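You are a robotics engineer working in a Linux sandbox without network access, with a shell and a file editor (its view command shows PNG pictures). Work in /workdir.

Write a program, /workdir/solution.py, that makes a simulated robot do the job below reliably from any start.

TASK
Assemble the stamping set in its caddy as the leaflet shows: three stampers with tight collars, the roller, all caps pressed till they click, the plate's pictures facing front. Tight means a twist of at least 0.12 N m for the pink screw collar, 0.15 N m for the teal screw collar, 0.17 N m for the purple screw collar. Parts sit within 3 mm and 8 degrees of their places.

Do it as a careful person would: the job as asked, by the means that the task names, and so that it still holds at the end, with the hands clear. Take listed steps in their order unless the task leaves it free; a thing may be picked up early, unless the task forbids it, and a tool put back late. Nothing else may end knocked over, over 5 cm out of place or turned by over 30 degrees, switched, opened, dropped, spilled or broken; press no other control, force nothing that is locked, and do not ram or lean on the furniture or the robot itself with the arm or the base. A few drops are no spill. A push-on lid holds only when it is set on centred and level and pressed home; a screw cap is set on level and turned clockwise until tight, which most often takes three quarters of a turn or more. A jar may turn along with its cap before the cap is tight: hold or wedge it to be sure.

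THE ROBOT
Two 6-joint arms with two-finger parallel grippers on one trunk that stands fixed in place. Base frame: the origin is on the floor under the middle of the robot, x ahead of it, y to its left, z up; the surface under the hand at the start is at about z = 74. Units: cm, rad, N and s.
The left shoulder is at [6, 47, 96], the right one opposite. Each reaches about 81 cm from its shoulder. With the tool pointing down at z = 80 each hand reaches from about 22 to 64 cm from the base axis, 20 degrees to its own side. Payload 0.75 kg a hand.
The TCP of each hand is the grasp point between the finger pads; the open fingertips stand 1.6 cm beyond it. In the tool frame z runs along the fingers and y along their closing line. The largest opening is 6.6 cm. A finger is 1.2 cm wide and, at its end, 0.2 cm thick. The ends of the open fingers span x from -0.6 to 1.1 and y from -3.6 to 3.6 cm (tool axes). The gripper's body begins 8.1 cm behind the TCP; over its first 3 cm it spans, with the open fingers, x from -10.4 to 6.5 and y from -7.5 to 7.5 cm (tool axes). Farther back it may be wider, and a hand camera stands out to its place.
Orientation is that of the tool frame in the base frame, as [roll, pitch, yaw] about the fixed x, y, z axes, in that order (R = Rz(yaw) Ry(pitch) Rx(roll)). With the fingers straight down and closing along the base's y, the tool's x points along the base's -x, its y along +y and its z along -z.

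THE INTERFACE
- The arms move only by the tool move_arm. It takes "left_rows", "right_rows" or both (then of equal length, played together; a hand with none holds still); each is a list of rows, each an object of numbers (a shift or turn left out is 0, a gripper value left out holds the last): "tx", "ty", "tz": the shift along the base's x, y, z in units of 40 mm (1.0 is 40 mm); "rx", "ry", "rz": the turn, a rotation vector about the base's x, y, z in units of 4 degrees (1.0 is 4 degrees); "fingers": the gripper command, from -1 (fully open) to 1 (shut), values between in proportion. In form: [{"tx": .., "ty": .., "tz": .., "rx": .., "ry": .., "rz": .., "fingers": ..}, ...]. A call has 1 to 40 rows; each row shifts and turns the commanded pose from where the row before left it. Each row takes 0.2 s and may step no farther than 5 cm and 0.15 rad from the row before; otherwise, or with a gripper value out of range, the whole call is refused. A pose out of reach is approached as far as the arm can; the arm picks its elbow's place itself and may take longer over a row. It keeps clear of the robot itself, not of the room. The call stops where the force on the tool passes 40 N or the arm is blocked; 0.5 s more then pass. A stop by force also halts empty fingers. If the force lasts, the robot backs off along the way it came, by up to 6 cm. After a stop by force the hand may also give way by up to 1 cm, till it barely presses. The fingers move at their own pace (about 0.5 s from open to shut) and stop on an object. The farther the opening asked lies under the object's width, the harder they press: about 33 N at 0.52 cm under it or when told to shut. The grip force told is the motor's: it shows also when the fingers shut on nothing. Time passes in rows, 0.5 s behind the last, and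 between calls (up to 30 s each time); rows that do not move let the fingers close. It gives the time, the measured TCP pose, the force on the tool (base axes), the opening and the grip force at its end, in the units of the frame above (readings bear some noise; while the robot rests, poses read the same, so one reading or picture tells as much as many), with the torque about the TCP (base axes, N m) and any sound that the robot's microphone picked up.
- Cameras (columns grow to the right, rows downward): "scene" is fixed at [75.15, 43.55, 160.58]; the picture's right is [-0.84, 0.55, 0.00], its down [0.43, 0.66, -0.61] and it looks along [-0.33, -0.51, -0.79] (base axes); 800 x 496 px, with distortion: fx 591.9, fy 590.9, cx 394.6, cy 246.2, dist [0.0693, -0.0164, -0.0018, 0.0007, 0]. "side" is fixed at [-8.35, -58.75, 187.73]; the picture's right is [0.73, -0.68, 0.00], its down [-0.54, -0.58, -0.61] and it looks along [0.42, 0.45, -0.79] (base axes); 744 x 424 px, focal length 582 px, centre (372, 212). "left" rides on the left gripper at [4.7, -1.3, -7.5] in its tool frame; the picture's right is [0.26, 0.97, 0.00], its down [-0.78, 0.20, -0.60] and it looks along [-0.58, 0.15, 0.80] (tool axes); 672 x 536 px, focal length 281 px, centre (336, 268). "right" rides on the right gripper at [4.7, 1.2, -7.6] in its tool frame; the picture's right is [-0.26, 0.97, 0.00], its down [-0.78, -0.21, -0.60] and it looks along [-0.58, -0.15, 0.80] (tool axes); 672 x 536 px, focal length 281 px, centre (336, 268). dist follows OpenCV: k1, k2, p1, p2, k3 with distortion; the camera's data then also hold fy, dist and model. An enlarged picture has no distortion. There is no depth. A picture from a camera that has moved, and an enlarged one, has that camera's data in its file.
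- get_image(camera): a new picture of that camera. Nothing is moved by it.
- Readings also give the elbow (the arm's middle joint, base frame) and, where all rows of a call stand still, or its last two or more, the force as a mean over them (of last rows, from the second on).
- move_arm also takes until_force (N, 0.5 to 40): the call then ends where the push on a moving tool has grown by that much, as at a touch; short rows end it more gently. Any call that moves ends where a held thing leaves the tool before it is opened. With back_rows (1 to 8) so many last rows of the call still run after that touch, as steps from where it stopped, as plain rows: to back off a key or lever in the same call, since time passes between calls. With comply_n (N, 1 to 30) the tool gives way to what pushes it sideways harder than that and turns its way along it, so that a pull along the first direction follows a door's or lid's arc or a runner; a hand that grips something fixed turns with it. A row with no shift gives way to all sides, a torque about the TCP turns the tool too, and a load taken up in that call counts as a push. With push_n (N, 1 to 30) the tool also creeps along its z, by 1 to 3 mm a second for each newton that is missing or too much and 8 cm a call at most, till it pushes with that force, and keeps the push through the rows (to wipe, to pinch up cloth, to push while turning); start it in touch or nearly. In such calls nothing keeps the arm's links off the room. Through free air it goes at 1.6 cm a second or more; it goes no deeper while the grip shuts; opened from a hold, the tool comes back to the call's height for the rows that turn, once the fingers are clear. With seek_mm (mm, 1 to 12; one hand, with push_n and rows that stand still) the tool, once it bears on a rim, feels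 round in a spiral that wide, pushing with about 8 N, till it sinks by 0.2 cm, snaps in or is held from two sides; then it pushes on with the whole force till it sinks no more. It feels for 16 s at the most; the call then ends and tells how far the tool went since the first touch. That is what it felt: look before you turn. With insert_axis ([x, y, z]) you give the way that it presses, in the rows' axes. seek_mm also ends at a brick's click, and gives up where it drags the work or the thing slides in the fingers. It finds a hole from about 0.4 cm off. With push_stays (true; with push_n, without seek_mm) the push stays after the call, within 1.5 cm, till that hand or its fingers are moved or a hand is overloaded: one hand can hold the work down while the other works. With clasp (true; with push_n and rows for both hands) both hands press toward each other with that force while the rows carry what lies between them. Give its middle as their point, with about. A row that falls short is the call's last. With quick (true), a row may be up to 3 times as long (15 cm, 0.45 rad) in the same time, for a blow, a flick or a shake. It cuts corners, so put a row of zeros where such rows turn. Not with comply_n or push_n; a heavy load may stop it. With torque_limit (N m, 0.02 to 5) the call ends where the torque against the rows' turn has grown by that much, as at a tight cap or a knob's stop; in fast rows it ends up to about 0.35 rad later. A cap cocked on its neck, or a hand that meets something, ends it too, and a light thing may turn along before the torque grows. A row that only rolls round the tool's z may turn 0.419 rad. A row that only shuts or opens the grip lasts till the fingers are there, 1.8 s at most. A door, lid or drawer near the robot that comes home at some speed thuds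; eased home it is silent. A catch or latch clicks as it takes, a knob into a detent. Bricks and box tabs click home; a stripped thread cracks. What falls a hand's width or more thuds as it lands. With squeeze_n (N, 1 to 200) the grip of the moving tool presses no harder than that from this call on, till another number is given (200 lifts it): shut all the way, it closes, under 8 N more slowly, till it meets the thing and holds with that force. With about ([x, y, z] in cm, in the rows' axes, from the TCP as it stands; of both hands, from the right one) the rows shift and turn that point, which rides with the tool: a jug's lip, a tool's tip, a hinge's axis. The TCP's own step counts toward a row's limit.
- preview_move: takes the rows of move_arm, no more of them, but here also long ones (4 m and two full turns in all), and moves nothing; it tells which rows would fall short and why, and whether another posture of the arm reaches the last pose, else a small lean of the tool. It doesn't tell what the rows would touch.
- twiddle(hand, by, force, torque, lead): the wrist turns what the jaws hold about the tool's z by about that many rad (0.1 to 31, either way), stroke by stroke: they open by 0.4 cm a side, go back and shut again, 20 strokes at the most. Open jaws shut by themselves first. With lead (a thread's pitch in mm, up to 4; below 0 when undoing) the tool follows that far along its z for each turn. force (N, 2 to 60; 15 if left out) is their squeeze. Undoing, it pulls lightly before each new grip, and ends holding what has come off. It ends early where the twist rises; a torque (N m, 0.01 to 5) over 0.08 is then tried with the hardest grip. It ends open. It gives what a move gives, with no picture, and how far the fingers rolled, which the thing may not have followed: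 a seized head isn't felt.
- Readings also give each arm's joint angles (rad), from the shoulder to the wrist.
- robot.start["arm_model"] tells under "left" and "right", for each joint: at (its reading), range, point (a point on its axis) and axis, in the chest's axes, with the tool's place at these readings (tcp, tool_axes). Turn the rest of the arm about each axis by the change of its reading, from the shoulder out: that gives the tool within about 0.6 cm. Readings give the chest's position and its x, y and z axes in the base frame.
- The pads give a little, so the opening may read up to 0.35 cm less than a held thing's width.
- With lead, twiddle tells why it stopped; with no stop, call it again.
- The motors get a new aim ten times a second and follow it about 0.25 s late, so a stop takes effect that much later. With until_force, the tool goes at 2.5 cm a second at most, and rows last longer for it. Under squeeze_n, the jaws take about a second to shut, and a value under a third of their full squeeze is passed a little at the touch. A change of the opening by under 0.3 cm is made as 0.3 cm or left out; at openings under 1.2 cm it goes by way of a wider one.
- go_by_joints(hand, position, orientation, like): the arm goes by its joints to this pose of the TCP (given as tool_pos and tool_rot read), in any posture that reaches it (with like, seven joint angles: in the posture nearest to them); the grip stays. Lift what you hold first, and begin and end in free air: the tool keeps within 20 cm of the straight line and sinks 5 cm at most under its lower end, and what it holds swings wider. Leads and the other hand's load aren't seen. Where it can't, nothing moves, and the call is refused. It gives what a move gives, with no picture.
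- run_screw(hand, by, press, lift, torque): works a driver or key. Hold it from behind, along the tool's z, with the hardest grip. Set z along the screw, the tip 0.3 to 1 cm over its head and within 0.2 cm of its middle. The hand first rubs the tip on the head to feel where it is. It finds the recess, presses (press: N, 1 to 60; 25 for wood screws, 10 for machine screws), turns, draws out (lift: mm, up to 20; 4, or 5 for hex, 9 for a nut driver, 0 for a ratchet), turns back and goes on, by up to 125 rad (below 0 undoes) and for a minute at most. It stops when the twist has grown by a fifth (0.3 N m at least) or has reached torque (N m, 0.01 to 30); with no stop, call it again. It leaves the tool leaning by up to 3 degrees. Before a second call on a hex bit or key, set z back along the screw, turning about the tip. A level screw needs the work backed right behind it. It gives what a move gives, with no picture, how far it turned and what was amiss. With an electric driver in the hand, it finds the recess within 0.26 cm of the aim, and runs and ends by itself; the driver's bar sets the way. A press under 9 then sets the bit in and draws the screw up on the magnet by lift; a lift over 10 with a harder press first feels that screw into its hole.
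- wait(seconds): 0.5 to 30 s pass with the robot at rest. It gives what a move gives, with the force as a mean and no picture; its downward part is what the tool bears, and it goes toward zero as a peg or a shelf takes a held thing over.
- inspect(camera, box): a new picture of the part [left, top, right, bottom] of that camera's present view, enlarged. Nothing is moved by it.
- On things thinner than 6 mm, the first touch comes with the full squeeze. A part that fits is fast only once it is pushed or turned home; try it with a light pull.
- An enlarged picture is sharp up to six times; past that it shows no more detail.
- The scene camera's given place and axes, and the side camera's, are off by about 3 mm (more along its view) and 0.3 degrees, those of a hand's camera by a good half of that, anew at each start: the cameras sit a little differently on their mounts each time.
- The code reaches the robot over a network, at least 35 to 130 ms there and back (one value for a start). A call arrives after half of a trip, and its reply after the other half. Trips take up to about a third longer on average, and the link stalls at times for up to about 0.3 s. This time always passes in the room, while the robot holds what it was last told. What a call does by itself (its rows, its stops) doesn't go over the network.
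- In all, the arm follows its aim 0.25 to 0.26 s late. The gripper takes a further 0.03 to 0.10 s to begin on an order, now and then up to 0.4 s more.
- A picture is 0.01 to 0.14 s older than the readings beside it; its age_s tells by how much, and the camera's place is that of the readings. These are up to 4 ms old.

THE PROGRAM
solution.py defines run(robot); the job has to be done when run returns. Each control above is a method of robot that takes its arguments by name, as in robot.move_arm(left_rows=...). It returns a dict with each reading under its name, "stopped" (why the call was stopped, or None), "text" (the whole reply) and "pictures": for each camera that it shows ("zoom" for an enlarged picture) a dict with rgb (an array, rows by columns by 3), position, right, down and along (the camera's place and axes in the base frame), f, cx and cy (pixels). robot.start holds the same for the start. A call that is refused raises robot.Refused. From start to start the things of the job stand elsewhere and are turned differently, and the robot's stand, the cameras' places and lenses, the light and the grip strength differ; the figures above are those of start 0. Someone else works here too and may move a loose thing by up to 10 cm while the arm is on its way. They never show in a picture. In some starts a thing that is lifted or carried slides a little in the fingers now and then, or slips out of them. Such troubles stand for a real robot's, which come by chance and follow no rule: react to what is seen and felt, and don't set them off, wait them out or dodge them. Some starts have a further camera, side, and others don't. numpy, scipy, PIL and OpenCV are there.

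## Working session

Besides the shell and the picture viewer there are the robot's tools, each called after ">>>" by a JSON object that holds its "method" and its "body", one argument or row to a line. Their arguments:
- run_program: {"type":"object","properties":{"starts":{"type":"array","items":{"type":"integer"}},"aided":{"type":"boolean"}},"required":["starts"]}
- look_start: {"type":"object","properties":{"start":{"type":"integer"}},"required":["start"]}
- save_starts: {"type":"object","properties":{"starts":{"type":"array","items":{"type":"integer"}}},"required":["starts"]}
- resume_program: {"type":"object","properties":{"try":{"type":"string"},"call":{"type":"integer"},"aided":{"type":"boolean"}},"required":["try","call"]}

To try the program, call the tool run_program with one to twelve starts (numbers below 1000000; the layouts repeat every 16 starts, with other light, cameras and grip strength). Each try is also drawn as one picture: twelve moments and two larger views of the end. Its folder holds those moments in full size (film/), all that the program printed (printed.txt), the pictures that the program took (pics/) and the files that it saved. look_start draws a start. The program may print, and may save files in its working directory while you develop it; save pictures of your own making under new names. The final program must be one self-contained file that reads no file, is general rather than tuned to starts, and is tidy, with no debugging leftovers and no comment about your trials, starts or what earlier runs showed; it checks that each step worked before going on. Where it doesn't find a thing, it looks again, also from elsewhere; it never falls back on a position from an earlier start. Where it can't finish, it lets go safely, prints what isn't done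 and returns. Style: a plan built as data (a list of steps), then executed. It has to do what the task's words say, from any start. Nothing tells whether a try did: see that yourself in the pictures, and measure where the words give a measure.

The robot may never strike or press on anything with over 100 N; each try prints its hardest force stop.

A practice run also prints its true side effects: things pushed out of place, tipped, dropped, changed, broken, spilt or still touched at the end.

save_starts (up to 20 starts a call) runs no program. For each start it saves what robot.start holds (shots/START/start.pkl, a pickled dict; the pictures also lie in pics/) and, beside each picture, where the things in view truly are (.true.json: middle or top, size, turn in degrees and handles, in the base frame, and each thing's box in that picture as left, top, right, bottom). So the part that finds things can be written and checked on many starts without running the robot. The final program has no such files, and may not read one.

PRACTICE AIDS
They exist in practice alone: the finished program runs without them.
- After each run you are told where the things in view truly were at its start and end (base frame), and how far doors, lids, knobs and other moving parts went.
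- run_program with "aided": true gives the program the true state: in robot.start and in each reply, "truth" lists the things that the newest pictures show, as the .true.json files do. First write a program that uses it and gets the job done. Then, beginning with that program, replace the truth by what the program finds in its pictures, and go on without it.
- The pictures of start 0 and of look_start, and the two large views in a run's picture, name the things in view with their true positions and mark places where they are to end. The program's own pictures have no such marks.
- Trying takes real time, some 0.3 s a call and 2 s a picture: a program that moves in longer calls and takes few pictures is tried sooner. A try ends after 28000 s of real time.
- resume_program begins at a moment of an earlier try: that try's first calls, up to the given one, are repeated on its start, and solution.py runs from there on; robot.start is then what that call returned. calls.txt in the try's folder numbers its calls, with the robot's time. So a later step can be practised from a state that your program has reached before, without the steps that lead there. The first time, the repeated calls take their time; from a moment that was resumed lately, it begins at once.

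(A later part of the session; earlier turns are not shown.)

```bash
cd /workdir; cat src/46_find.py src/40_parts.py
```

```text
# ---------------------------------------------------------------- finding parts

SURE_SCORE, FAIR_SCORE, LEAST_SCORE = 0.75, 0.58, 0.42


@dataclass
class Sighting:
    """A fitted pose, how well it explains the picture in all, and the share of its edges that showed."""
    pose: np.ndarray
    score: float
    support: float = 0.0


def fill(mask, view, points, value):
    corners = cv2.convexHull(np.clip(view.project(points), -1e3, 1e4).astype(np.float32))
    return cv2.fillConvexPoly(mask, np.round(corners * 16).astype(np.int32), value, cv2.LINE_8, 4)


def silhouette(view, shape, pose):
    """The pixels in which a part shows its colour."""
    mask = np.zeros_like(view.clear)
    for piece in shape.pieces:
        fill(mask, view, apply(pose, piece), 1)
    if shape.bore:
        ends = [fill(np.zeros_like(mask), view, apply(pose, ring(shape.bore, height)), 1) for height in (0.3, shape.height)]
        mask &= 1 - (ends[0] & ends[1])
    if shape.kind == 'plate' and apply(inv(pose), view.eye[None])[0, 0] < -0.1:
        face = (shape.points[shape.points[:, 0] < 0] - shape.middle) * [1, 0.97, 0.97] + shape.middle
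        fill(mask, view, apply(pose, face), 0)
    return mask


def template(view, shape, pose):
    """Weights that give the mean inside a part's silhouette less the mean just round it.

    Of a clear jelly that stands upright, the flange's top and the dome show best and count most.
    """
    inside = silhouette(view, shape, pose)
    width = 2 * int(0.45 * view.fineness) + 1
    around = cv2.dilate(inside, cv2.getStructuringElement(cv2.MORPH_ELLIPSE, (width, width))) - inside
    if shape.kind == 'jelly' and pose[2, 2] > 0.9:
        for (height, radius, _), weight in zip(shape.rims, (3, 1, 3)):
            fill(inside, view, apply(pose, ring(radius, height)), weight)
    return (inside / max(inside.sum(), 1) - around / max(around.sum(), 1)).astype(np.float32)


def overlap(view, shape, pose, unlike):
    """How well a part's colour fills its silhouette and, where unlike things lie behind, ends there: 1 at best."""
    weights, evidence = template(view, shape, pose) * view.clear, view.evidence(shape.colour)
    inside, around = np.maximum(weights, 0), np.maximum(-weights, 0) * unlike
    return (inside * evidence).sum() / max(inside.sum(), 0.4) - (around * evidence).sum() / max(around.sum(), 0.4)


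def slide_to_match(view, shape, pose, reach):
    """Slides a part level, by up to reach, to where its silhouette matches best."""
    weights = template(view, shape, pose)
    left, top, width, height = cv2.boundingRect((weights != 0).astype(np.uint8))
    if not width:
        return Sighting(pose, -1.0)
    steps = int(reach * view.fineness)
    evidence = np.where(view.clear, view.evidence(shape.colour), np.float32(0.35))
    evidence = np.pad(evidence, steps)[top:top + height + 2 * steps, left:left + width + 2 * steps]
    scores = cv2.matchTemplate(evidence, weights[top:top + height, left:left + width], cv2.TM_CCORR)
    _, score, _, best = cv2.minMaxLoc(scores)
    middle = shape.middle_at(pose)
    return Sighting(shift(view.on_level(view.project(middle) + np.array(best) - steps, middle[2]) - middle) @ pose, score)


def fit_plate(view, shape, pose, freedom, pivot):
    """Fits the plate by its blue face and rim as a whole, since it is too thin to show two edges."""
    def placed(amounts):
        return nudge(shift(pivot), freedom @ amounts) @ shift(-pivot) @ pose

    def blurred(image, width):
        return cv2.GaussianBlur(image * near, (0, 0), max(width * view.fineness, 0.7))

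    def likeness(amounts, seen, width):
        drawn = blurred(silhouette(view, shape, placed(amounts)), width)
        return (drawn * seen).sum() ** 2 / ((drawn ** 2).sum() * (seen ** 2).sum() + 1.0)

    near = np.zeros_like(view.clear)
    view.hide(apply(pose, shape.points), 2.0 * view.fineness, near, 1)
    near = (near * view.clear).astype(np.float32)
    random, best, spread = np.random.default_rng(0), np.zeros(freedom.shape[1]), np.eye(freedom.shape[1])
    for width in (0.3, 0.25, 0.2, 0.15, 0.1, 0.08, 0.06, 0.06):
        seen = blurred(view.evidence(shape.colour), width)
        trials = np.r_[best[None], best + random.standard_normal((60, len(best))) @ spread.T]
        scores = np.array([likeness(amounts, seen, width) - 0.004 * amounts @ amounts for amounts in trials])
        elite = trials[np.argsort(-scores)[:10]]
        best, spread = elite[0], np.linalg.cholesky(np.cov(elite.T) + 0.004 * np.eye(len(best)))
    return Sighting(placed(best), scores.max(), scores.max())


class Finder:
    """Measures the parts' poses in views of the scene."""

    def __init__(self, scene):
        self.scene = scene

    def window(self, view, part, point, half, fineness):
        """A crop about a point in which the known things in front of it are blanked."""
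        crop = view.crop(point, half, fineness)
        self.scene.mark_zones(crop)
        in_front = [other for other in self.scene.standing([part])
                    if norm(other.middle - view.eye) < norm(point - view.eye) and norm((other.middle - point)[:2]) > 1.5]
        self.scene.cover(crop, in_front, 0.1, crop.clear)
        return crop

    def close_window(self, view, part, pose):
        shape = part.shape
        return self.window(view, part, shape.middle_at(pose), shape.extent + 2.5, 24)

    def unlike(self, crop, part):
        """The pixels in which no other known thing has the part's colour."""
        mask, colour = np.ones_like(crop.clear), part.shape.colour
        self.scene.cover(crop, [other for other in self.scene.standing([part]) if other.shape.colour == colour], 0.1, mask)
        if part.shape.kind == 'barrel':
            crop.hide(apply(self.scene.caddy, np.r_[SOCKETS[colour], 0] + ring(SOCKET_SIZES[colour] * 1.15, 0, 6, np.pi / 6)), 1, mask)
        return mask

    def edges_in_scene(self, part, unlike):
        """The edge model of a part, less what is hidden and with due regard to things of its colour."""
        caddy, others, outline = self.scene.caddy, self.scene.standing([part]), part_edges(part.shape)

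        def model(view, pose):
            edges = outline(view, pose)
            shown = (edges.points[:, 2] > caddy[2, 3] + 0.15) | (self.scene.inset(CADDY_BOX, edges.points) < 0)
            rays = edges.points[:, None] + unit(view.eye - edges.points)[:, None] * np.arange(0.15, 8, 0.3)[:, None]
            for other in others:
                if norm((other.middle - part.shape.middle_at(pose))[:2]) < 2:
                    shown &= shape_distance(other.shape, other.pose, rays).min(1) > 0.04
            beside = view.sample(unlike, view.project(edges.points) + 3 * edges.normals)
            style = np.where(beside, edges.style, CREASE)
            return Edges(edges.points[shown], edges.normals[shown], style[shown], edges.colour)
        return model

    def showing_plate(self, shape, pose):
        """The plate less what is sunk in a slot."""
        foot = pose[:3, 3]
        tops = [self.scene.fixture(box)[0][2, 3] + box[1][2] for box in (PLATE_HOLDER, CADDY_BOX)
                if self.scene.inset(box, foot) > 0 and pose[2, 2] > 0.9]
        sunk = np.clip(max(tops, default=foot[2]) - foot[2], 0, 2)
        return replace(shape, pieces=[np.maximum(shape.points, [-np.inf, -np.inf, sunk])])

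    def refine(self, crop, part, pose, freedom, reach, pivot=None):
        """Fits a part that may be off the pose by reach cm, and scores the fit."""
        shape = part.shape
        pivot = shape.middle_at(pose) if pivot is None else pivot
        if shape.kind == 'plate':
            return fit_plate(crop, self.showing_plate(shape, pose), pose, freedom, pivot)
        finest = max(2.0, 0.08 * crop.fineness)
        reaches = [r for r in reach * crop.fineness * 0.65 ** np.arange(6) if r > finest] + [finest] * 2
        unlike = self.unlike(crop, part)
        fit = fit_edges([crop], self.edges_in_scene(part, unlike), pose, freedom, reaches, pivot)
        support = fit.support * min(1.0, fit.count / 25)
        return Sighting(fit.pose, 0.5 * support + 0.5 * overlap(crop, shape, fit.pose, unlike), support)

    def rest_freedom(self, part, pose):
        """How far a resting part may be off a pose; more where it may lean on the board's edge."""
        middle = part.shape.middle_at(pose)
        leaning = min(abs(self.scene.inset(box, middle)) for box in (BOARD_BOX, CADDY_BOX)) < part.shape.radius + 1
        lying = abs(pose[2, 2]) < 0.7
        tilt = 0.12 if leaning else 0.04 if lying else 0.015
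        return np.diag([0.5, 0.5, 0.35 if leaning else 0.12, tilt, tilt, 0.25])

    def rests(self, shape, point):
        """The ways in which a part may rest at a point, in groups that look alike."""
        spot = self.scene.ground(point)
        groups = []
        for tilt in rad(shape.rests):
            period = shape.symmetry if abs(np.cos(tilt)) > 0.9 else 2 * np.pi
            groups.append([shape.resting(spot, tilt, yaw) for yaw in np.arange(0, max(period - 0.01, 0.01), rad(15))])
        if abs(self.scene.inset(BOARD_BOX, spot)) < shape.radius + 0.5:
            inward = np.diff(self.scene.inset(BOARD_BOX, spot + 0.01 * np.array([[-X, X], [-Y, Y], [Z, Z]])))[:, 0]
            foot = np.r_[spot[:2], self.scene.caddy[2, 3] + BOARD_TOP - BOARD_HEIGHT / 2]
            over_edge = shift(foot) @ turn(unit(np.cross(inward, Z)), BOARD_HEIGHT / (1.6 * shape.radius)) @ shift(-spot)
            groups.append([over_edge @ pose for pose in groups[0]])
        return groups

    def fit_standing(self, view, part, pose, play=1.0):
        """Fits a part that should stand in this pose in a slot or on a stack, with the play that it has there."""
        foot = np.r_[pose[:2, 3], min(pose[2, 3] + 0.7, self.scene.caddy[2, 3] - 1.2)]
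        freedom = np.diag([0.05, 0.05, 0.04, 0.02, 0.02, 0.03 * (part.shape.kind == 'barrel')]) * play
        if part.shape.kind == 'plate':
            freedom = np.diag([0.15, 0.15, 0.1, 0.025, 0.06, 0.012]) * play ** 0.5
        return self.refine(self.close_window(view, part, pose), part, pose, freedom, 0.3 * play ** 0.5, foot)

    def fit_berthed(self, view, part, berth):
        """Fits a part in a berth, where it may also sit askew."""
        straight = self.fit_standing(view, part, berth)
        if straight.score > SURE_SCORE and part.shape.kind != 'plate':
            return straight
        freedom = np.diag([0.4, 0.4, 0.4, 0.15, 0.15, 0.2 * bool(part.shape.symmetry)])
        askew = self.refine(self.close_window(view, part, berth), part, shift(0.3 * Z) @ berth, freedom, 1.0)
        askew.score -= 0.08
        return max(straight, askew, key=lambda s: s.score)

    def fit_wedged(self, view, plate, seat):
        """Fits the plate in its slot, where it may be home, hang on one corner or lean either way."""
        starts = [leaning_in_slot(seat, side * lean, depth) for side in (-1, 1) for lean, depth in ((9, 1.0), (20, 0.7), (34, 0.55))]
        starts += [seat @ shift(corner) @ turn(X, -0.05 * corner[1]) @ shift(-corner) for corner in (-3 * Y, 3 * Y)]
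        sightings = [self.fit_standing(view, plate, start) for start in [seat] + starts]
        return max(sightings, key=lambda s: s.score + 0.015 * (s is sightings[0]))

    def fit_resting(self, view, part, pose, reach):
        """Fits a loose part near a pose; one that is not upright has to fit the better."""
        for berth in part.berths:
            if part.shape.alike(berth, pose):
                return self.fit_berthed(view, part, berth)
        crop = self.close_window(view, part, pose)
        pose = slide_to_match(crop, part.shape, pose, reach).pose
        sighting = self.refine(crop, part, pose, self.rest_freedom(part, pose), 0.45)
        if not part.tumbled:
            sighting.score -= 0.0 if pose[2, 2] > 0.9 else 0.03 if pose[2, 2] > -0.9 else 0.08
        middle = part.shape.middle_at(sighting.pose)
        room = [shape_distance(other.shape, other.pose, middle) for other in self.scene.standing([part]) if other.placed]
        if min([self.scene.to_holders(middle)] + room) < 0.4:
            sighting.score = 0.0
        return sighting

    def identify(self, view, part, point, reach, thorough=False):
        """The best sighting of a loose part within reach of a point."""
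        shape = part.shape
        coarse = self.window(view, part, point, shape.extent + reach + 2.5, 9)
        starts = []
        for group in self.rests(shape, point):
            matches = sorted((slide_to_match(coarse, shape, pose, reach) for pose in group), key=lambda s: -s.score)
            starts += matches[:1] + [s for s in matches if s.pose[:3, 2] @ matches[0].pose[:3, 2] < -0.5][:1]
            starts += matches[1:4] if thorough and len(group) == 4 else []
        least = max(0.2, max(start.score for start in starts) - (0.3 if thorough else 0.15))
        sightings = [Sighting(None, 0.0)] + [self.fit_berthed(view, part, berth) for berth in part.berths
                                             if thorough and norm(shape.middle_at(berth) - point) < reach + 1]
        for start in starts:
            if start.score > least:
                middle = shape.middle_at(start.pose)
                pose = shift(self.settle(view, middle, self.scene.ground(point)[2]) - middle) @ start.pose
                sightings.append(self.fit_resting(view, part, pose, 0.6))
        return max(sightings, key=lambda s: s.score)

    def settle(self, view, middle, assumed):
        """Moves a point along its ray, if the ground under it is not at the assumed height."""
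        for drop in (CADDY_HEIGHT, CADDY_HEIGHT + BOARD_HEIGHT, 0.0):
            height = self.scene.caddy[2, 3] - drop
            moved = view.on_level(view.project(middle), middle[2] + height - assumed)
            if abs(self.scene.ground(moved)[2] - height) < 0.01:
                return moved
        return middle

    def seeds(self, view, colour):
        """Spots on and about the board where something of this colour may be."""
        scene, fineness = self.scene, 5
        free = view.clear.copy()
        scene.cover(view, scene.standing(), 0.3, free)
        if colour == 'pale':
            for box in (PLATE_HOLDER, HANDLE_BLOCK):
                scene.cover_box(view, scene.fixture(box), 0.2, free)
        for colour_in_socket, socket in SOCKETS.items():
            view.hide(apply(scene.caddy, np.r_[socket, 0] + ring(1.2 * SOCKET_SIZES[colour_in_socket], 0)), 1, free)
        if scene.leaflet is not None:
            scene.cover_box(view, scene.leaflet_box(), -0.3, free)
        x, y = np.meshgrid(np.arange(-28, 26, 1 / fineness), np.arange(-47, 47, 1 / fineness), indexing='ij')
        spots = apply(scene.board, np.dstack([x, y, np.full_like(x, BOARD_TOP + 1.2)]))
        pixels = view.project(spots)
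        rgb = cv2.GaussianBlur(view.rgb, (0, 0), max(0.3, 0.4 * view.scale(scene.caddy[:3, 3]) / fineness))
        inside = (pixels.clip(0, np.array(rgb.shape[1::-1]) - 1.0))
        usable = view.sample(free, pixels) * (view.local(spots)[..., 2] > 2) * (spots[..., 0] > ROBOT_BENCH[1][0])
        chart = Image(view.sample(rgb, inside), fineness)
        scene.mark_zones(view)
        chart.clear, chart.zones = usable.astype(np.uint8), view.zones[tuple(np.moveaxis(inside.astype(int), 2, 0)[::-1])]
        evidence = chart.evidence(colour) * usable
        blobs = cv2.GaussianBlur(evidence, (0, 0), 0.8 * fineness) - cv2.GaussianBlur(evidence, (0, 0), 3 * fineness)
        peaks = (blobs == cv2.dilate(blobs, np.ones((5 * fineness, 5 * fineness)))) & (blobs > (0.05 if colour == 'blue' else 0.14))
        return spots[peaks][np.argsort(-blobs[peaks])][:8]

    @staticmethod
    def best_views(views, shape, pose):
        """The three views, at most, that show a place best."""
        points, middle = apply(pose, shape.points[::5]), shape.middle_at(pose)
        merits = [view.sample(view.clear, view.project(points)).mean() ** 6 * min(view.scale(middle), 25) for view in views]
        return [views[index] for index in np.argsort(merits)[::-1][:3] if merits[index] >= min(5, max(merits))]

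    def confirm(self, views, part, pose):
        """A sighting as the views that show its place best judge it together."""
        sightings = [self.fit_resting(view, part, pose, 0.8) for view in self.best_views(views, part.shape, pose)]
        sightings.sort(key=lambda s: -s.score)
        return Sighting(sightings[0].pose, np.average([s.score for s in sightings], weights=(3, 2, 1)[:len(sightings)]))

    def judge(self, views, part):
        """How well a part that has been put in its place shows there."""
        return max(self.fit_standing(view, part, part.pose, 2.0).score for view in self.best_views(views, part.shape, part.pose))

    def search(self, view_groups, parts):
        """Looks for lost parts; later groups of views are searched only for what is still in doubt."""
        views = [view for group in view_groups for view in group]
        for colour in (*HUES, 'blue', 'pale'):
            options = {part: [] for part in parts if part.shape.colour == colour}
            for group in view_groups:
                options = {part: known for part, known in options.items() if part.pose is None or part.score < SURE_SCORE}
                for part in options:
                    part.pose = None
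                seeds = [(view, seed) for view in group if options for seed in self.seeds(view, colour)]
                for part, known in options.items():
                    found = [self.identify(view, part, seed, 1.5 + 0.35 * part.shape.height) for view, seed in seeds]
                    found += [Sighting(berth, 1.0) for berth in part.berths]
                    for sighting in sorted(found, key=lambda s: -s.score)[:6]:
                        if sighting.score > LEAST_SCORE and not any(part.shape.alike(sighting.pose, s.pose) for s in known):
                            known.append(self.confirm(views, part, sighting.pose))
                self.share_out(options)

    def share_out(self, options):
        """Gives each part one of its sightings at most, no two in one place, for the highest total score."""
        def clash(first, second):
            return any(shape_distance(a, pose_a, b.middle_at(pose_b)) < 0.8
                       for (a, pose_a), (b, pose_b) in ((first, second), (second, first)))

        def total(choice):
            chosen = [(part.shape, sighting.pose) for part, sighting in zip(options, choice) if sighting]
            if any(clash(*pair) for pair in itertools.combinations(chosen, 2)):
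                return -1.0
            return sum(sighting.score - LEAST_SCORE for sighting in choice if sighting)

        taken = [(part.shape, part.pose) for part in self.scene.standing(options) if not part.placed]
        shortlists = []
        for part, known in options.items():
            free = [s for s in known if not any(clash((part.shape, s.pose), other) for other in taken
                                                if other[0].colour == part.shape.colour)]
            shortlists.append([None] + sorted(free, key=lambda s: -s.score)[:4])
        for part, sighting in zip(options, max(itertools.product(*shortlists), key=total)):
            if sighting:
                part.pose, part.score = sighting.pose, sighting.score


# ---------------------------------------------------------------- the parts
# A part's frame lies in the middle of its underside, z along its axis.

RING_POINTS = 48


def ring(radius, height, count=RING_POINTS, phase=0.0):
    return radius * compass(phase + np.arange(count) * 2 * np.pi / count) + height * Z


def frustum(low, low_radius, high, high_radius=None):
    return np.r_[ring(low_radius, low), ring(low_radius if high_radius is None else high_radius, high)]


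@dataclass
class Grip:
    """Where the pads may close on a part, the width there and a dislike of it.

    The pads' middle may lie aside along the part's y, or stay short of its axis; they may come askew.
    """
    height: float
    width: float
    cost: float = 0.0
    aside: float = 0.0
    short: float = 0.0
    skew: float = 0.0


@dataclass
class Shape:
    """A stack of convex pieces, from the bottom up.

    Rims (height, radius, which way they face) show inside its outline; rests are the tilts,
    in degrees, at which it stays put on a table; symmetry is the least spin that changes nothing.
    """
    kind: str
    colour: str
    height: float
    pieces: list
    rims: list
    grips: list
    rests: tuple
    symmetry: float = 0.0
    bore: float = 0.0

    def __post_init__(self):
        self.points = np.concatenate(self.pieces)
        self.radius = norm(self.points[:, :2], axis=1).max()
        self.middle, self.extent = Z * self.height / 2, np.hypot(self.radius, self.height / 2)
        self.spans = np.array([(p[:, 2].min(), p[:, 2].max(), norm(p[:, :2], axis=1).max()) for p in self.pieces])

    def middle_at(self, pose):
        return pose[..., :3, 3] + pose[..., :3, 2] * self.height / 2

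    def alike(self, first, second):
        """Whether two poses are much the same."""
        return norm(self.middle_at(first) - self.middle_at(second)) < 1.5 and first[:3, 2] @ second[:3, 2] > 0.9

    def carry_along(self, tool, before, after):
        """A tool pose moved with the part from one measurement to the next; spin about its axis does not count."""
        if self.kind == 'plate':
            return after @ inv(before) @ tool
        tilting = turn(unit(np.cross(before[:3, 2], after[:3, 2])), angle_between(before[:3, 2], after[:3, 2]))
        return shift(self.middle_at(after)) @ tilting @ shift(-self.middle_at(before)) @ tool

    def resting(self, spot, tilt, yaw):
        """The pose in which it rests on this spot with its top leaning toward the yaw."""
        leaning = turn(Z, yaw) @ turn(Y, tilt) @ shift(-self.middle)
        return shift(spot - apply(leaning, self.points)[:, 2].min() * Z) @ leaning


def barrel_shape(colour, radius):
    corner, waist = (radius - 0.2) / np.cos(np.pi / 6), radius - 0.31
    pieces = [np.r_[ring(corner, 0.07, 6, np.pi / 6), ring(corner, 1.57, 6, np.pi / 6)], frustum(1.57, waist, 2.8),
              frustum(2.8, waist, 3.92, radius), frustum(3.92, radius, 5.1)]
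    return Shape('barrel', colour, 5.2, pieces, [(5.1, radius - 0.195, 1)],
                 [Grip(4.4, 2 * radius), Grip(0.9, 2 * radius - 0.2, 4.0)], (0, 87, 180), np.pi / 3)


def jelly_shape(radius):
    body = radius - 0.2
    pieces = [frustum(0.08, radius, 0.79), frustum(0.79, body, 2.08), frustum(2.08, body, 2.33, 0.67 * body),
              frustum(2.33, 0.67 * body, 2.5, 0.1 * body)]
    return Shape('jelly', 'pale', 2.5, pieces, [(0.79, radius, 1), (0.79, body, 1), (2.08, body, 1)],
                 [Grip(1.93, 2 * body), Grip(1.6, 2 * body, 0.7, short=0.35)], (0, 99, 180))


def collar_shape(colour, radius):
    pieces = [frustum(0.01, radius, 1.11), frustum(1.11, radius - 0.505, 1.57)]
    return Shape('collar', colour, 1.6, pieces, [(1.57, radius - 0.795, 1), (0.01, radius - 0.28, -1)],
                 [Grip(0.95, 2 * radius), Grip(1.1, 2 * radius, 0.5), Grip(0.55, 2 * radius, 2.0, short=0.25)],
                 (0, 90, 180), bore=radius - 0.795)


def cap_shape(colour, radius, height, bore):
    body = np.r_[frustum(0.02, radius, height - 0.12), ring(radius - 0.13, height)]
    grips = [Grip(h, 2 * radius, 2 * abs(h - 0.65 * height)) for h in (1.05, 1.3)] + [Grip(0.45 * height, 2 * radius, 2.0, short=0.3)]
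    return Shape('cap', colour, height, [body], [(0.02, bore, -1)], grips, (0, 90, 180))


def plate_shape():
    """The plate's blue back; the thin, pale picture layer on its front is left out."""
    corners = [ring(0.4, 0, 16)[:, [2, 0, 1]] + [x, y, z]
               for x, y, z in itertools.product((-0.05, 0.1), (-2.6, 2.6), (0.4, 5.6))]
    return Shape('plate', 'blue', 6.0, [np.concatenate(corners)], [],
                 [Grip(5.2, 0.2, 0.25 * abs(side), side) for side in (-2.0, -0.8, 0.8, 2.0)],
                 (90, 270), 2 * np.pi)


def all_shapes():
    shapes = {}
    for colour, radius in (('pink', 1.3), ('teal', 1.7), ('purple', 2.1)):
        shapes[colour + ' barrel'] = barrel_shape(colour, radius)
        shapes[colour + ' jelly'] = jelly_shape(radius - 0.295)
        shapes[colour + ' collar'] = collar_shape(colour, radius + 0.32)
        shapes[colour + ' cap'] = cap_shape(colour, radius + 0.155, 1.97, radius - 0.1)
    handle = [np.r_[ring(0.75, 0.0), frustum(0.15, 0.895, 5.6)], frustum(5.6, 1.9, 5.9),
              np.r_[frustum(5.9, 0.795, 10.55), ring(0.6, 10.75)], frustum(10.75, 0.39, 11.56)]
    shapes['handle'] = Shape('handle', 'yellow', 11.6, handle, [],
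                             [Grip(7.4, 1.6), Grip(8.6, 1.6, 0.5), Grip(3.4, 1.8, 1.0)], (0, 80, 103))
    shapes['roll'] = Shape('roll', 'pale', 4.8, [frustum(0.02, 1.8, 4.78)], [(4.78, 0.95, 1), (0.02, 0.95, -1)],
                           [Grip(2.6, 3.6), Grip(3.6, 3.6, 0.4)], (0, 90), bore=0.95)
    shapes['end cap'] = cap_shape('yellow', 1.495, 1.2, 0.5)
    shapes['plate'] = plate_shape()
    return shapes


SHAPES = all_shapes()


def outlines(view, shape, pose):
    """Each piece's outline in the picture: its corners in space and in pixels."""
    result = []
    for piece in shape.pieces:
        points = apply(pose, piece)
        pixels = view.project(points)
        order = cv2.convexHull(pixels.astype(np.float32), returnPoints=False)[:, 0]
        result.append((points[order], pixels[order]))
    return result


def depth_inside(corners, pixels):
    """How far the pixels lie inside a convex outline."""
    inward = unit(np.roll(corners, -1, 0) - corners)[:, ::-1] * [-1, 1]
    return (pixels @ inward.T - (corners * inward).sum(1)).min(1)


def part_edges(shape, spacing=3.0):
    """The edge model of a part: its outline and the rims that face the camera."""
    def model(view, pose):
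        hulls = outlines(view, shape, pose)
        eye_height = apply(inv(pose), view.eye[None])[0, 2]
        step = max(spacing, view.scale(pose[:3, 3]) * 0.1)
        points, normals, style = [], [], []
        for index, (corners, pixels) in enumerate(hulls):
            sides = np.roll(pixels, -1, 0) - pixels
            run = np.r_[0, np.cumsum(norm(sides, axis=1))]
            places = np.arange(step / 2, run[-1], step)
            side = np.searchsorted(run, places) - 1
            share = ((places - run[side]) / (run[side + 1] - run[side]))[:, None]
            along = corners[side] * (1 - share) + np.roll(corners, -1, 0)[side] * share
            outward = unit(sides[side])[:, ::-1] * [1, -1]
            beside = view.project(along) + outward
            free = np.ones(len(side), bool)
            for other, (_, outline) in enumerate(hulls):
                if other != index:
                    free &= depth_inside(outline, beside) < -0.3
            points.append(along[free])
            normals.append(outward[free])
            style.append(np.full(free.sum(), OUTLINE))
        for height, radius, facing in shape.rims:
            if (eye_height - height) * facing > 0.3 * norm(view.eye - pose[:3, 3]):
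                rim = apply(pose, ring(radius, height, 32))
                outward = rim - apply(pose, height * Z[None])
                points.append(rim)
                normals.append(picture_normals(view, rim, np.cross(pose[:3, 2], outward), outward))
                style.append(np.full(len(rim), CREASE))
        return Edges(np.concatenate(points), np.concatenate(normals), np.concatenate(style), shape.colour)
    return model
```

```bash
cd /workdir; cat dev/pf.py dev/st.py dev/rl.py dev/ud.py dev/lg.py; ls runs/040_start91 | head -50; cat dev/rec.py
```

```text
from rl import *
import sys
# pf.py RUN:n ... : whole hand views with the caddy's edge points and mask
ims=[]
for a in sys.argv[1:]:
    run,n=a.split(':'); l=[l for l in looks(run) if l['n']==int(n)][0]
    v=lview(l); R=Rig.__new__(Rig); R.scene=lscene(l); mask=R.free_of_parts(v)
    e=caddy_edges(v,l['caddy']); off,found,inv_=find_edges(v,e,2,mask)
    im=v.rgb.copy(); im[mask==0]=im[mask==0]*.6+np.array([60,0,0])
    for q,f,i,o in zip(v.project(e.points),found,inv_,off): dots(im,[q],(0,255,0) if f and abs(o)<1.2 else (255,0,0) if i else (255,255,0),1.3)
    ims.append(tag(im,a))
sheet(ims,2,'/workdir/tmp/a.png')
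import sys,importlib.util,types,pickle,time,numpy as np
src=open('/workdir/dev/lib.py').read()+'\nCFG={}\n'+open('/workdir/dev/rec.py').read()
m=types.ModuleType('m'); sys.modules['m']=m; exec(src,m.__dict__); globals().update({k:v for k,v in m.__dict__.items() if k!='__name__'})
class R:
    start=dict(left_width=6.6,right_width=6.6)
D.log=sys.stdout
def state(st):
    A=load_state(R(),'/workdir/runs/'+st+'.pkl')
    for h in A.hands: h.parked=True
    return A
from dv import *
from util import load
def looks(run):
    d=glob.glob(f'/workdir/runs/{run}*')[0]; L=pickle.load(open(d+'/looks.pkl','rb'))
    import os
    F=sorted([f for f in glob.glob(d+'/pics/*.png') if f.endswith(('left.png','right.png')) and not os.path.basename(f).startswith('000')],key=lambda f:int(os.path.basename(f).split('_')[0]))
    if len(F)!=len(L): print('pics',len(F),'looks',len(L))
    for l,f in zip(L[::-1],F[::-1]): l['file']=f
    G={}
    for l in L:
        if l.get('gain') is None and G.get(l['hand']) is None: G[l['hand']]=white_balance(lview(l),l['caddy'])
    for l in L:
        if l.get('gain') is None: l['gain']=G.get(l['hand'])
    return L
def lview(l):
    f=l['file']
    v=View(load(f),l['pose'])
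    for side in(-1,1): v.hide(apply(l['tool'],finger_corners(l['opening'],side)),6)
    if l.get('gain') is not None: v.balance(l['gain'])
    return v
def lscene(l):
    sc=Scene(l['caddy']); sc.leaflet=l['leaflet']
    for n,(pose,pl,s) in l['parts'].items(): p=sc.parts[n]; p.pose,p.placed,p.score=pose,pl,s
    return sc
def drawpart(im,v,shape,pose,col=(0,255,0)):
    for _,px in outlines(v,shape,pose): cv2.polylines(im,[np.round(px*16).astype(np.int32)],True,col,1,cv2.LINE_AA,4)
    return im
def up(im,k): return cv2.resize(im,None,fx=k,fy=k,interpolation=cv2.INTER_CUBIC)
from rl import *
import sys
# ud.py RUN part n...: score of each rest group near the truth
run,name=sys.argv[1:3]; ns=[int(a) for a in sys.argv[3:]]
ims=[]
for l in looks(run):
    if l['n'] in ns:
        v=lview(l); sc=lscene(l); F=Finder(sc); p=sc.parts[name]; p.berths=[]; t=l['truth'][name]; pt=np.array(t['centre'])+l['off']
        coarse=F.window(v,p,pt,p.shape.extent+4.5,9); row=[]
        for g in F.rests(p.shape,pt):
            m=max((slide_to_match(coarse,p.shape,q,2.0) for q in g),key=lambda s:-s.score*-1)
            s=F.fit_resting(v,p,m.pose,.6)
            print(l['n'],'truth tilt',t['tilt'],'coarse %.2f'%m.score,'s %.2f sup %.2f'%(s.score,s.support),'tilt %.0f'%np.degrees(np.arccos(s.pose[2,2])),p.shape.middle_at(s.pose)-pt)
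            c=v.crop(pt,4,33); im=cv2.resize(c.rgb,(300,300)); k=300/c.rgb.shape[0]
            e=part_edges(p.shape)(c,s.pose)
            for q in c.project(e.points): cv2.circle(im,tuple(np.round((q+.5)*k*16).astype(int)),16,(0,255,0),-1,cv2.LINE_AA,4)
            row.append(tag(im,'%d %.2f'%(l['n'],s.score)))
        ims+=(row+[im*0]*4)[:4]
sheet(ims,4,'/workdir/tmp/a.png')
import sys,re
# lg.py RUN START FROM TO : log lines between call numbers
run,st,a,b=sys.argv[1],sys.argv[2],int(sys.argv[3]),int(sys.argv[4])
n=0
for l in open(f'/workdir/runs/{run}_start{st}/log.txt'):
    m=re.search(r'#(\d+)',l)
    if m: n=int(m.group(1))
    if a<=n<=b and '<genexpr>' not in l and 'not registered' not in l: print(re.sub(r' +',' ',l.rstrip())[:190])
calls.txt
film
film.png
log.txt
looks.pkl
pics
printed.txt
solution.py
state0_192.pkl
state0_370.pkl
state0_673.pkl
state0_803.pkl
state1_99.pkl
state2_255.pkl
state2_435.pkl
state2_738.pkl
state2_868.pkl
import pickle, time, json, traceback, os
np.set_printoptions(precision=2, suppress=True, linewidth=220)
NAMES={'pink stamper barrel':'pink barrel','teal stamper barrel':'teal barrel','purple stamper barrel':'purple barrel','small jelly head':'pink jelly','medium jelly head':'teal jelly','large jelly head':'purple jelly','pink screw collar':'pink collar','teal screw collar':'teal collar','purple screw collar':'purple collar','pink dust cap':'pink cap','teal dust cap':'teal cap','purple dust cap':'purple cap','roller handle':'handle','refill roll':'roll','yellow end cap':'end cap','winter picture plate':'plate'}
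class D:
    busy=None; dirty=set(); n=0; tr={}; looks=[]; log=None; A=None; off=np.zeros(3); cfg={}; troubles=[]; notes=[]
def say(*a): print(*a,file=D.log,flush=True)
def wrapm(cls,name,before=None,after=None):
    raw=cls.__dict__[name]; static=isinstance(raw,staticmethod); f=getattr(cls,name)
    def g(*a,**k):
        if before: before(*a,**k)
        r=f(*a,**k)
        if after: after(r,*a,**k)
        return r
    setattr(cls,name,staticmethod(g) if static else g)
def terr(part,pose=None):
    t=D.tr.get(part.name); pose=part.pose if pose is None else pose
    if not t or pose is None: return ''
    e=part.shape.middle_at(pose)-D.off-t['centre']; s=' err %s tilt %.0f/%d'%(e,np.degrees(np.arccos(np.clip(pose[2,2],-1,1))),t['tilt'])
    if part.shape.kind=='barrel' and t['tilt']<30: s+=' dyaw %.0f'%wrap(np.degrees(heading(pose[:3,0]))-t['yaw']-30,60)
    return s
def on_call(r,link,control,**k):
    D.n+=1
    if 'truth' in r:
        for t in r['truth']:
            n=NAMES.get(t['name'],t['name']); o=D.tr.get(n); D.tr[n]=t
            if o and n!=D.busy and n not in D.dirty and (norm(np.subtract(t['centre'],o['centre']))>.45 or abs(t['tilt']-o['tilt'])>10): say('   #%d MOVED'%D.n,n,o['centre'],o['tilt'],'->',t['centre'],t['tilt'])
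            if n!=D.busy: D.dirty.discard(n)
    h=[l for l in r.get('text','').split('\n') if l.startswith('heard') or 'short' in l]
    if r.get('stopped') or h: say('   #%d'%D.n,control,'STOP' if r.get('stopped') else '',(r.get('stopped') or '')[:110],' / '.join(h)[:150])
wrapm(Link,'call',after=on_call)
def snapshot(A): return {n:(None if p.pose is None else p.pose.copy(),p.placed,p.score) for n,p in A.scene.parts.items()}
def on_look(v,A,h):
    D.looks.append(dict(n=D.n,hand=h.name,pose=v.pose,tool=h.pose,opening=h.opening,parts=snapshot(A),truth=dict(D.tr),caddy=A.scene.caddy,leaflet=A.scene.leaflet,held=h.part and h.part.name,off=D.off,q=h.q,gain=A.gains.get(h.name),hold=h.hold if h.part else None))
    e=twist_to(h.model.predict(h.q)[0],v.pose)
    if not h.model.sightings or not np.allclose(h.model.sightings[-1][0],h.q): say('   #%d look %s: not registered'%(D.n,h.name))
    elif norm(e[:3])>.25: say('   #%d look %s fix'%(D.n,h.name),e[:3],np.degrees(e[3:]))
wrapm(Rig,'look',after=on_look)
wrapm(Scene,'slide_caddy',lambda S,p: say('   #%d caddy slid'%D.n,twist_to(S.caddy,p)))
def on_caddy(A,*a,**k):
    c=A.scene.board[:3,3]; D.off=c-np.r_[np.round((c[:2]-[53.5,-2])/5)*5+[53.5,-2],77.2]; D.t=time.time()
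def on_survey(r,A,*a,**k):
    say(' #%d survey %.0fs'%(D.n,time.time()-D.t),'caddy',A.scene.caddy[:3,3],'leaflet',None if A.scene.leaflet is None else A.scene.leaflet[:2,3])
    for n,p in A.scene.parts.items():
        t=D.tr.get(n)
        if p.placed: continue
        if p.pose is None: say('    LOST',n,t and t['centre'])
        elif p.score<.7 or p.pose[2,2]<.98 or (t and norm(p.middle-D.off-t['centre'])>.6): say('    %s %s s%.2f az %.0f'%(n,p.middle,p.score,np.degrees(heading(p.pose[:3,2]))),terr(p))
wrapm(Rig,'survey',on_caddy,on_survey)
wrapm(Rig,'locate',after=lambda r,A,h,p,*a,**k: say('  #%d locate s%.2f'%(D.n,p.score),p.middle,terr(p)))
wrapm(Rig,'measure_held',after=lambda r,A,h,v,**k: say('  #%d held s%.2f sup%.2f w%.2f'%(D.n,r.score,r.support,h.opening),'foot',h.hold[:3,3],'slide %.1f'%h.slide if h.slide>.3 else '',terr(h.part)))
import sys
def caller(k=3): return sys._getframe(k).f_code.co_name
def on_fit(r,F,v,p,pose,*a,**k):
    if caller() in('stray','tighten','measure_seated','judge','<genexpr>'): say('  #%d %s %s s%.2f sup%.2f moved'%(D.n,caller(),p.name,r.score,r.support),r.pose[:3,3]-pose[:3,3],terr(p,r.pose))
wrapm(Finder,'fit_standing',after=on_fit); wrapm(Finder,'fit_berthed',after=on_fit)
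def on_pick(A,p,*a): D.busy=p.name; D.dirty.add(p.name)
wrapm(Assembler,'pick',on_pick)
def on_down(r,h,T,rise):
    e=(apply(h.pose,PAD[None])-apply(T,PAD[None]))[0]
    if norm(e)>.25 or D.cfg.get('verbose'): say('  #%d down'%D.n,e,h.q,'F',h.reading('contact_force'))
wrapm(Assembler,'come_down',after=on_down)
wrapm(Assembler,'back_off',lambda A:setattr(D,'busy',None))
def resid(h):
    m,half=sticking(h.intent); return ((h.q-(h.aim+m-h.side*half))*1e3).round()
def after_restate(r,h):
    if D.cfg.get('verbose') or not r or abs(resid(h)-D.r0).max()>12: say('     restate',r,h.name,D.r0,'->',resid(h))
wrapm(Hand,'restate',lambda h:setattr(D,'r0',resid(h)),after_restate)
def tool_text(h,T): return '%s tilt %.0f az %.0f camz %.1f q %s'%(h.name,np.degrees(np.arccos(-T[2,2])),np.degrees(heading(T[:3,2])),T[2,0],h.solve(T))
wrapm(Route,'choose_grasp',lambda R:setattr(D,'t',time.time()),lambda g,R: say('  grasp',tool_text(g.hand,g.tool),'h%.1f'%g.grip.height,'skew %.0f'%np.degrees(g.grip.skew) if g.grip.skew else '','rise %.1f'%g.rise,len(R.places),'%.1fs'%(time.time()-D.t)))
wrapm(Route,'choose_place',after=lambda r,R,h,g,P: say('  place','NONE' if r[0] is None else ('seat' if r[0].is_seat else 'rest %s up %s v%.1f'%(r[1][:3,3],r[1][:3,2],r[0].value))+' '+tool_text(h,r[1]@inv(h.hold))))
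_land=Hand.land
def land(h,goal,point=PAD,*a,**k):
    n=D.n; _land(h,goal,point,*a,**k); e=(apply(h.pose,point[None])-apply(goal,point[None]))[0]
    if norm(e[:2])>.15 or D.cfg.get('verbose'): say('     land',(D.n-n)//2,e,'trim',(h.trim*1e3).round())
Hand.land=land
def on_insert(A,h,P,g):
    D.notes.clear(); D.g=g; t=D.tr.get(h.part.name)
    say('  #%d insert from'%D.n,(h.pose@h.hold)[:3,3]-g[:3,3],np.degrees(twist_to(g,h.pose@h.hold)[3:]).round(1),'true',t and np.array(t['centre'])+D.off-h.part.shape.middle_at(g))
def inserted(r,A,h,P,g):
    say('  #%d INS %s %s %.2f'%(D.n,h.part.name,'seat' if P.is_seat else 'rest',r),'F',h.reading('contact_force').round(0),'|',' | '.join(D.notes)); D.notes.clear()
wrapm(Assembler,'insert',on_insert,inserted)
wrapm(Assembler,'lower',after=lambda r,h,g,height,tw,push=0: D.notes.append(('PUSH ' if push else '')+'%.0f'%(100*(r-height))+' d%.0f,%.0f'%tuple(100*((h.pose@h.hold)[:2,3]-g[:2,3]))+(' tw%.0f'%np.degrees(tw) if tw else '')))
wrapm(Assembler,'line_up',after=lambda r,*a: r is None and say('  #%d NOT LINED UP'%D.n))
wrapm(Assembler,'resistance',after=lambda r,h: D.notes.append('%.2f'%r))
def on_stroke(r,A,h,c,*a): say('  #%d stroke %.0f w%.2f'%(D.n,np.degrees(A.turned[c]),h.opening),' '.join(D.notes),'TIGHT' if r else ''); D.notes.clear()
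wrapm(Assembler,'stroke',lambda *a:D.notes.clear(),on_stroke)
wrapm(Assembler,'inspect',after=lambda v,A,s: say('  #%d inspect'%D.n,v.registered,v.eye))
wrapm(Assembler,'guide_home',after=lambda r,A,h,s: say('  #%d guided w%.2f pad'%(D.n,h.opening),apply(inv(A.seat_of(s))@h.pose,PAD[None])[0],'F',h.reading('contact_force')))
wrapm(Assembler,'push_down',after=lambda r,A,spot,*a,**k: say('  #%d pushed'%D.n,spot,r[0].name,r[1]))
wrapm(Finder,'fit_wedged',after=lambda r,F,v,p,seat: say('  #%d wedged s%.2f'%(D.n,r.score),p.shape.middle_at(inv(seat)@r.pose)-3*Z,np.degrees(twist_to(seat,r.pose)[3:5]).round(),terr(p,r.pose)))
def save_state(A,i):
    hs=[({k:v for k,v in h.__dict__.items() if k not in('link','model','part')},h.model.__dict__) for h in A.hands]
    pickle.dump((D.n,hs,A.scene.caddy,A.scene.leaflet,snapshot(A),[PLAN.index(s) for s in A.done],{p.name:v for p,v in A.turned.items()},A.fixed_cameras,D.off,D.tr,[p.name for p in A.fast],{n:p.berths for n,p in A.scene.parts.items()},A.fixed_poses,A.scene.board,A.gains),open(f'state{i}_{D.n}.pkl','wb'))
def load_state(robot,path):
    D.n,hs,cad,lf,snap,done,turned,cams,D.off,D.tr,*more=pickle.load(open(path,'rb'))
    A=Assembler.__new__(Assembler); A.link=Link(robot); A.hands=[]; A.fixed_cameras=cams
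    for a,b in hs:
        h=Hand.__new__(Hand); h.__dict__.update(a); h.__dict__.setdefault('parking',shift([15,21.*h.left,104])@tool_frame(-h.left*rad(71),0.)); h.link=A.link; h.part=None; h.hold_score=0; h.bumped=False; h.model=ArmModel.__new__(ArmModel); h.model.__dict__.update(b); A.hands.append(h)
    A.scene=Scene(cad); A.scene.leaflet=lf; A.finder=Finder(A.scene)
    for n,(pose,pl,sc) in snap.items(): p=A.scene.parts[n]; p.pose,p.placed,p.score=pose,pl,sc
    A.tries=Counter(); A.caddy_touched=True
    for n in CFG.get('tumbled',[]): A.scene.parts[n].tumbled=True
    A.fast={A.scene.parts[n] for n in (more[0] if more else [])}
    if more:
        for n,b in more[1].items(): A.scene.parts[n].berths=b
    A.fixed_poses={}; A.gains=more[4] if len(more)>4 else {}
    if len(more)>2: A.fixed_poses,A.scene.board=more[2:4]
    A.done={PLAN[i] for i in done}; A.turned={A.scene.parts[n]:v for n,v in turned.items()}; A.prepare=lambda:None
    return A
class Halt(Exception): pass
def wrap_action(name):
    f=getattr(Assembler,name)
    def g(A,step):
        i=PLAN.index(step)
        if i<D.cfg.get('first',0) or i in D.cfg.get('skip',[]): return
        if step.stage>D.cfg.get('last',99): raise Halt()
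        D.busy=step.part if name!='put' else None; save_state(A,i); say('STEP %d %s %s #%d t%.0f'%(i,name,step.part,D.n,A.link.reading['time']))
        try: f(A,step)
        except SETBACKS as t:
            if not isinstance(t,Trouble): say(traceback.format_exc())
            say(' TROUBLE #%d'%D.n,t); D.troubles.append('%d#%d %s'%(i,D.n,str(t)[:70]))
            if len(D.troubles)>=D.cfg.get('troubles',99): raise Halt()
            raise
        t=D.tr.get(step.part)
        if t: say('  => truth',t['centre'],'tilt',t['tilt'],'yaw',t['yaw'],'off seat',np.array(t['centre'])+D.off-A.seat_of(step)[:3,3]-A.scene.parts[step.part].shape.middle)
    setattr(Assembler,name,g)
for _n in('put','tighten','press','push_home'): wrap_action(_n)
def run(robot):
    D.log=open('log.txt','w'); D.cfg=CFG; t0=time.time()
    D.tr={NAMES.get(t['name'],t['name']):t for t in robot.start.get('truth',[])}
    A=load_state(robot,CFG['state']) if CFG.get('state') else Assembler(robot)
    try: A.assemble()
    except Halt: pass
    except Exception: say(traceback.format_exc()); print(traceback.format_exc()[-600:])
    for h in A.hands:
        if not h.parked: print('not parked',h.name)
    pickle.dump(D.looks,open('looks.pkl','wb'))
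    print('done',len(A.done),'of',len(PLAN),'calls',D.n,'real %.0f'%(time.time()-t0),D.troubles)
if CFG.get('joints'):
    wrapm(Hand,'send',after=lambda r,h,aims,*a,**k: say('      #%d %2d rows aim'%(D.n,len(aims)),(h.aim*1e3).round()[:3],'q-aim',((h.q-h.aim)*1e3).round(),'q-int',((h.q-h.intent)*1e3).round(),'read-q',((h.reading('joint angles')[[0,1,3,4,5,6]]-h.q)*1e3).round()[1:3],'side',h.side.round()[:3],'err',(h.pose-h.pose_at(h.intent))[:3,3]))
```

```bash
cd /workdir; grep -v "^ *\(LOOK\|HELD\|LAND\)" runs/040_start91/printed.txt | cut -c1-220 | head -70
```

```text
put the purple barrel: the purple barrel is not where it was
put the pink barrel: stopped in row 7 (left hand): the held thing left the tool; the commanded pose is now the measured one
put the purple barrel: the purple barrel is not where it was
put the pink barrel: the pink barrel does not go in
put the purple barrel: the purple barrel is not where it was
put the pink barrel: the pink barrel is not where it was
put the purple barrel: the purple barrel is not where it was
not parked left
done 1 of 24 calls 876 real 1087 ['0#198 the purple barrel is not where it was', '2#311 stopped in row 7 (left hand): the held thing left the tool; the comman', '0#378 the purple barrel is not where it was', '2#614 the p
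```

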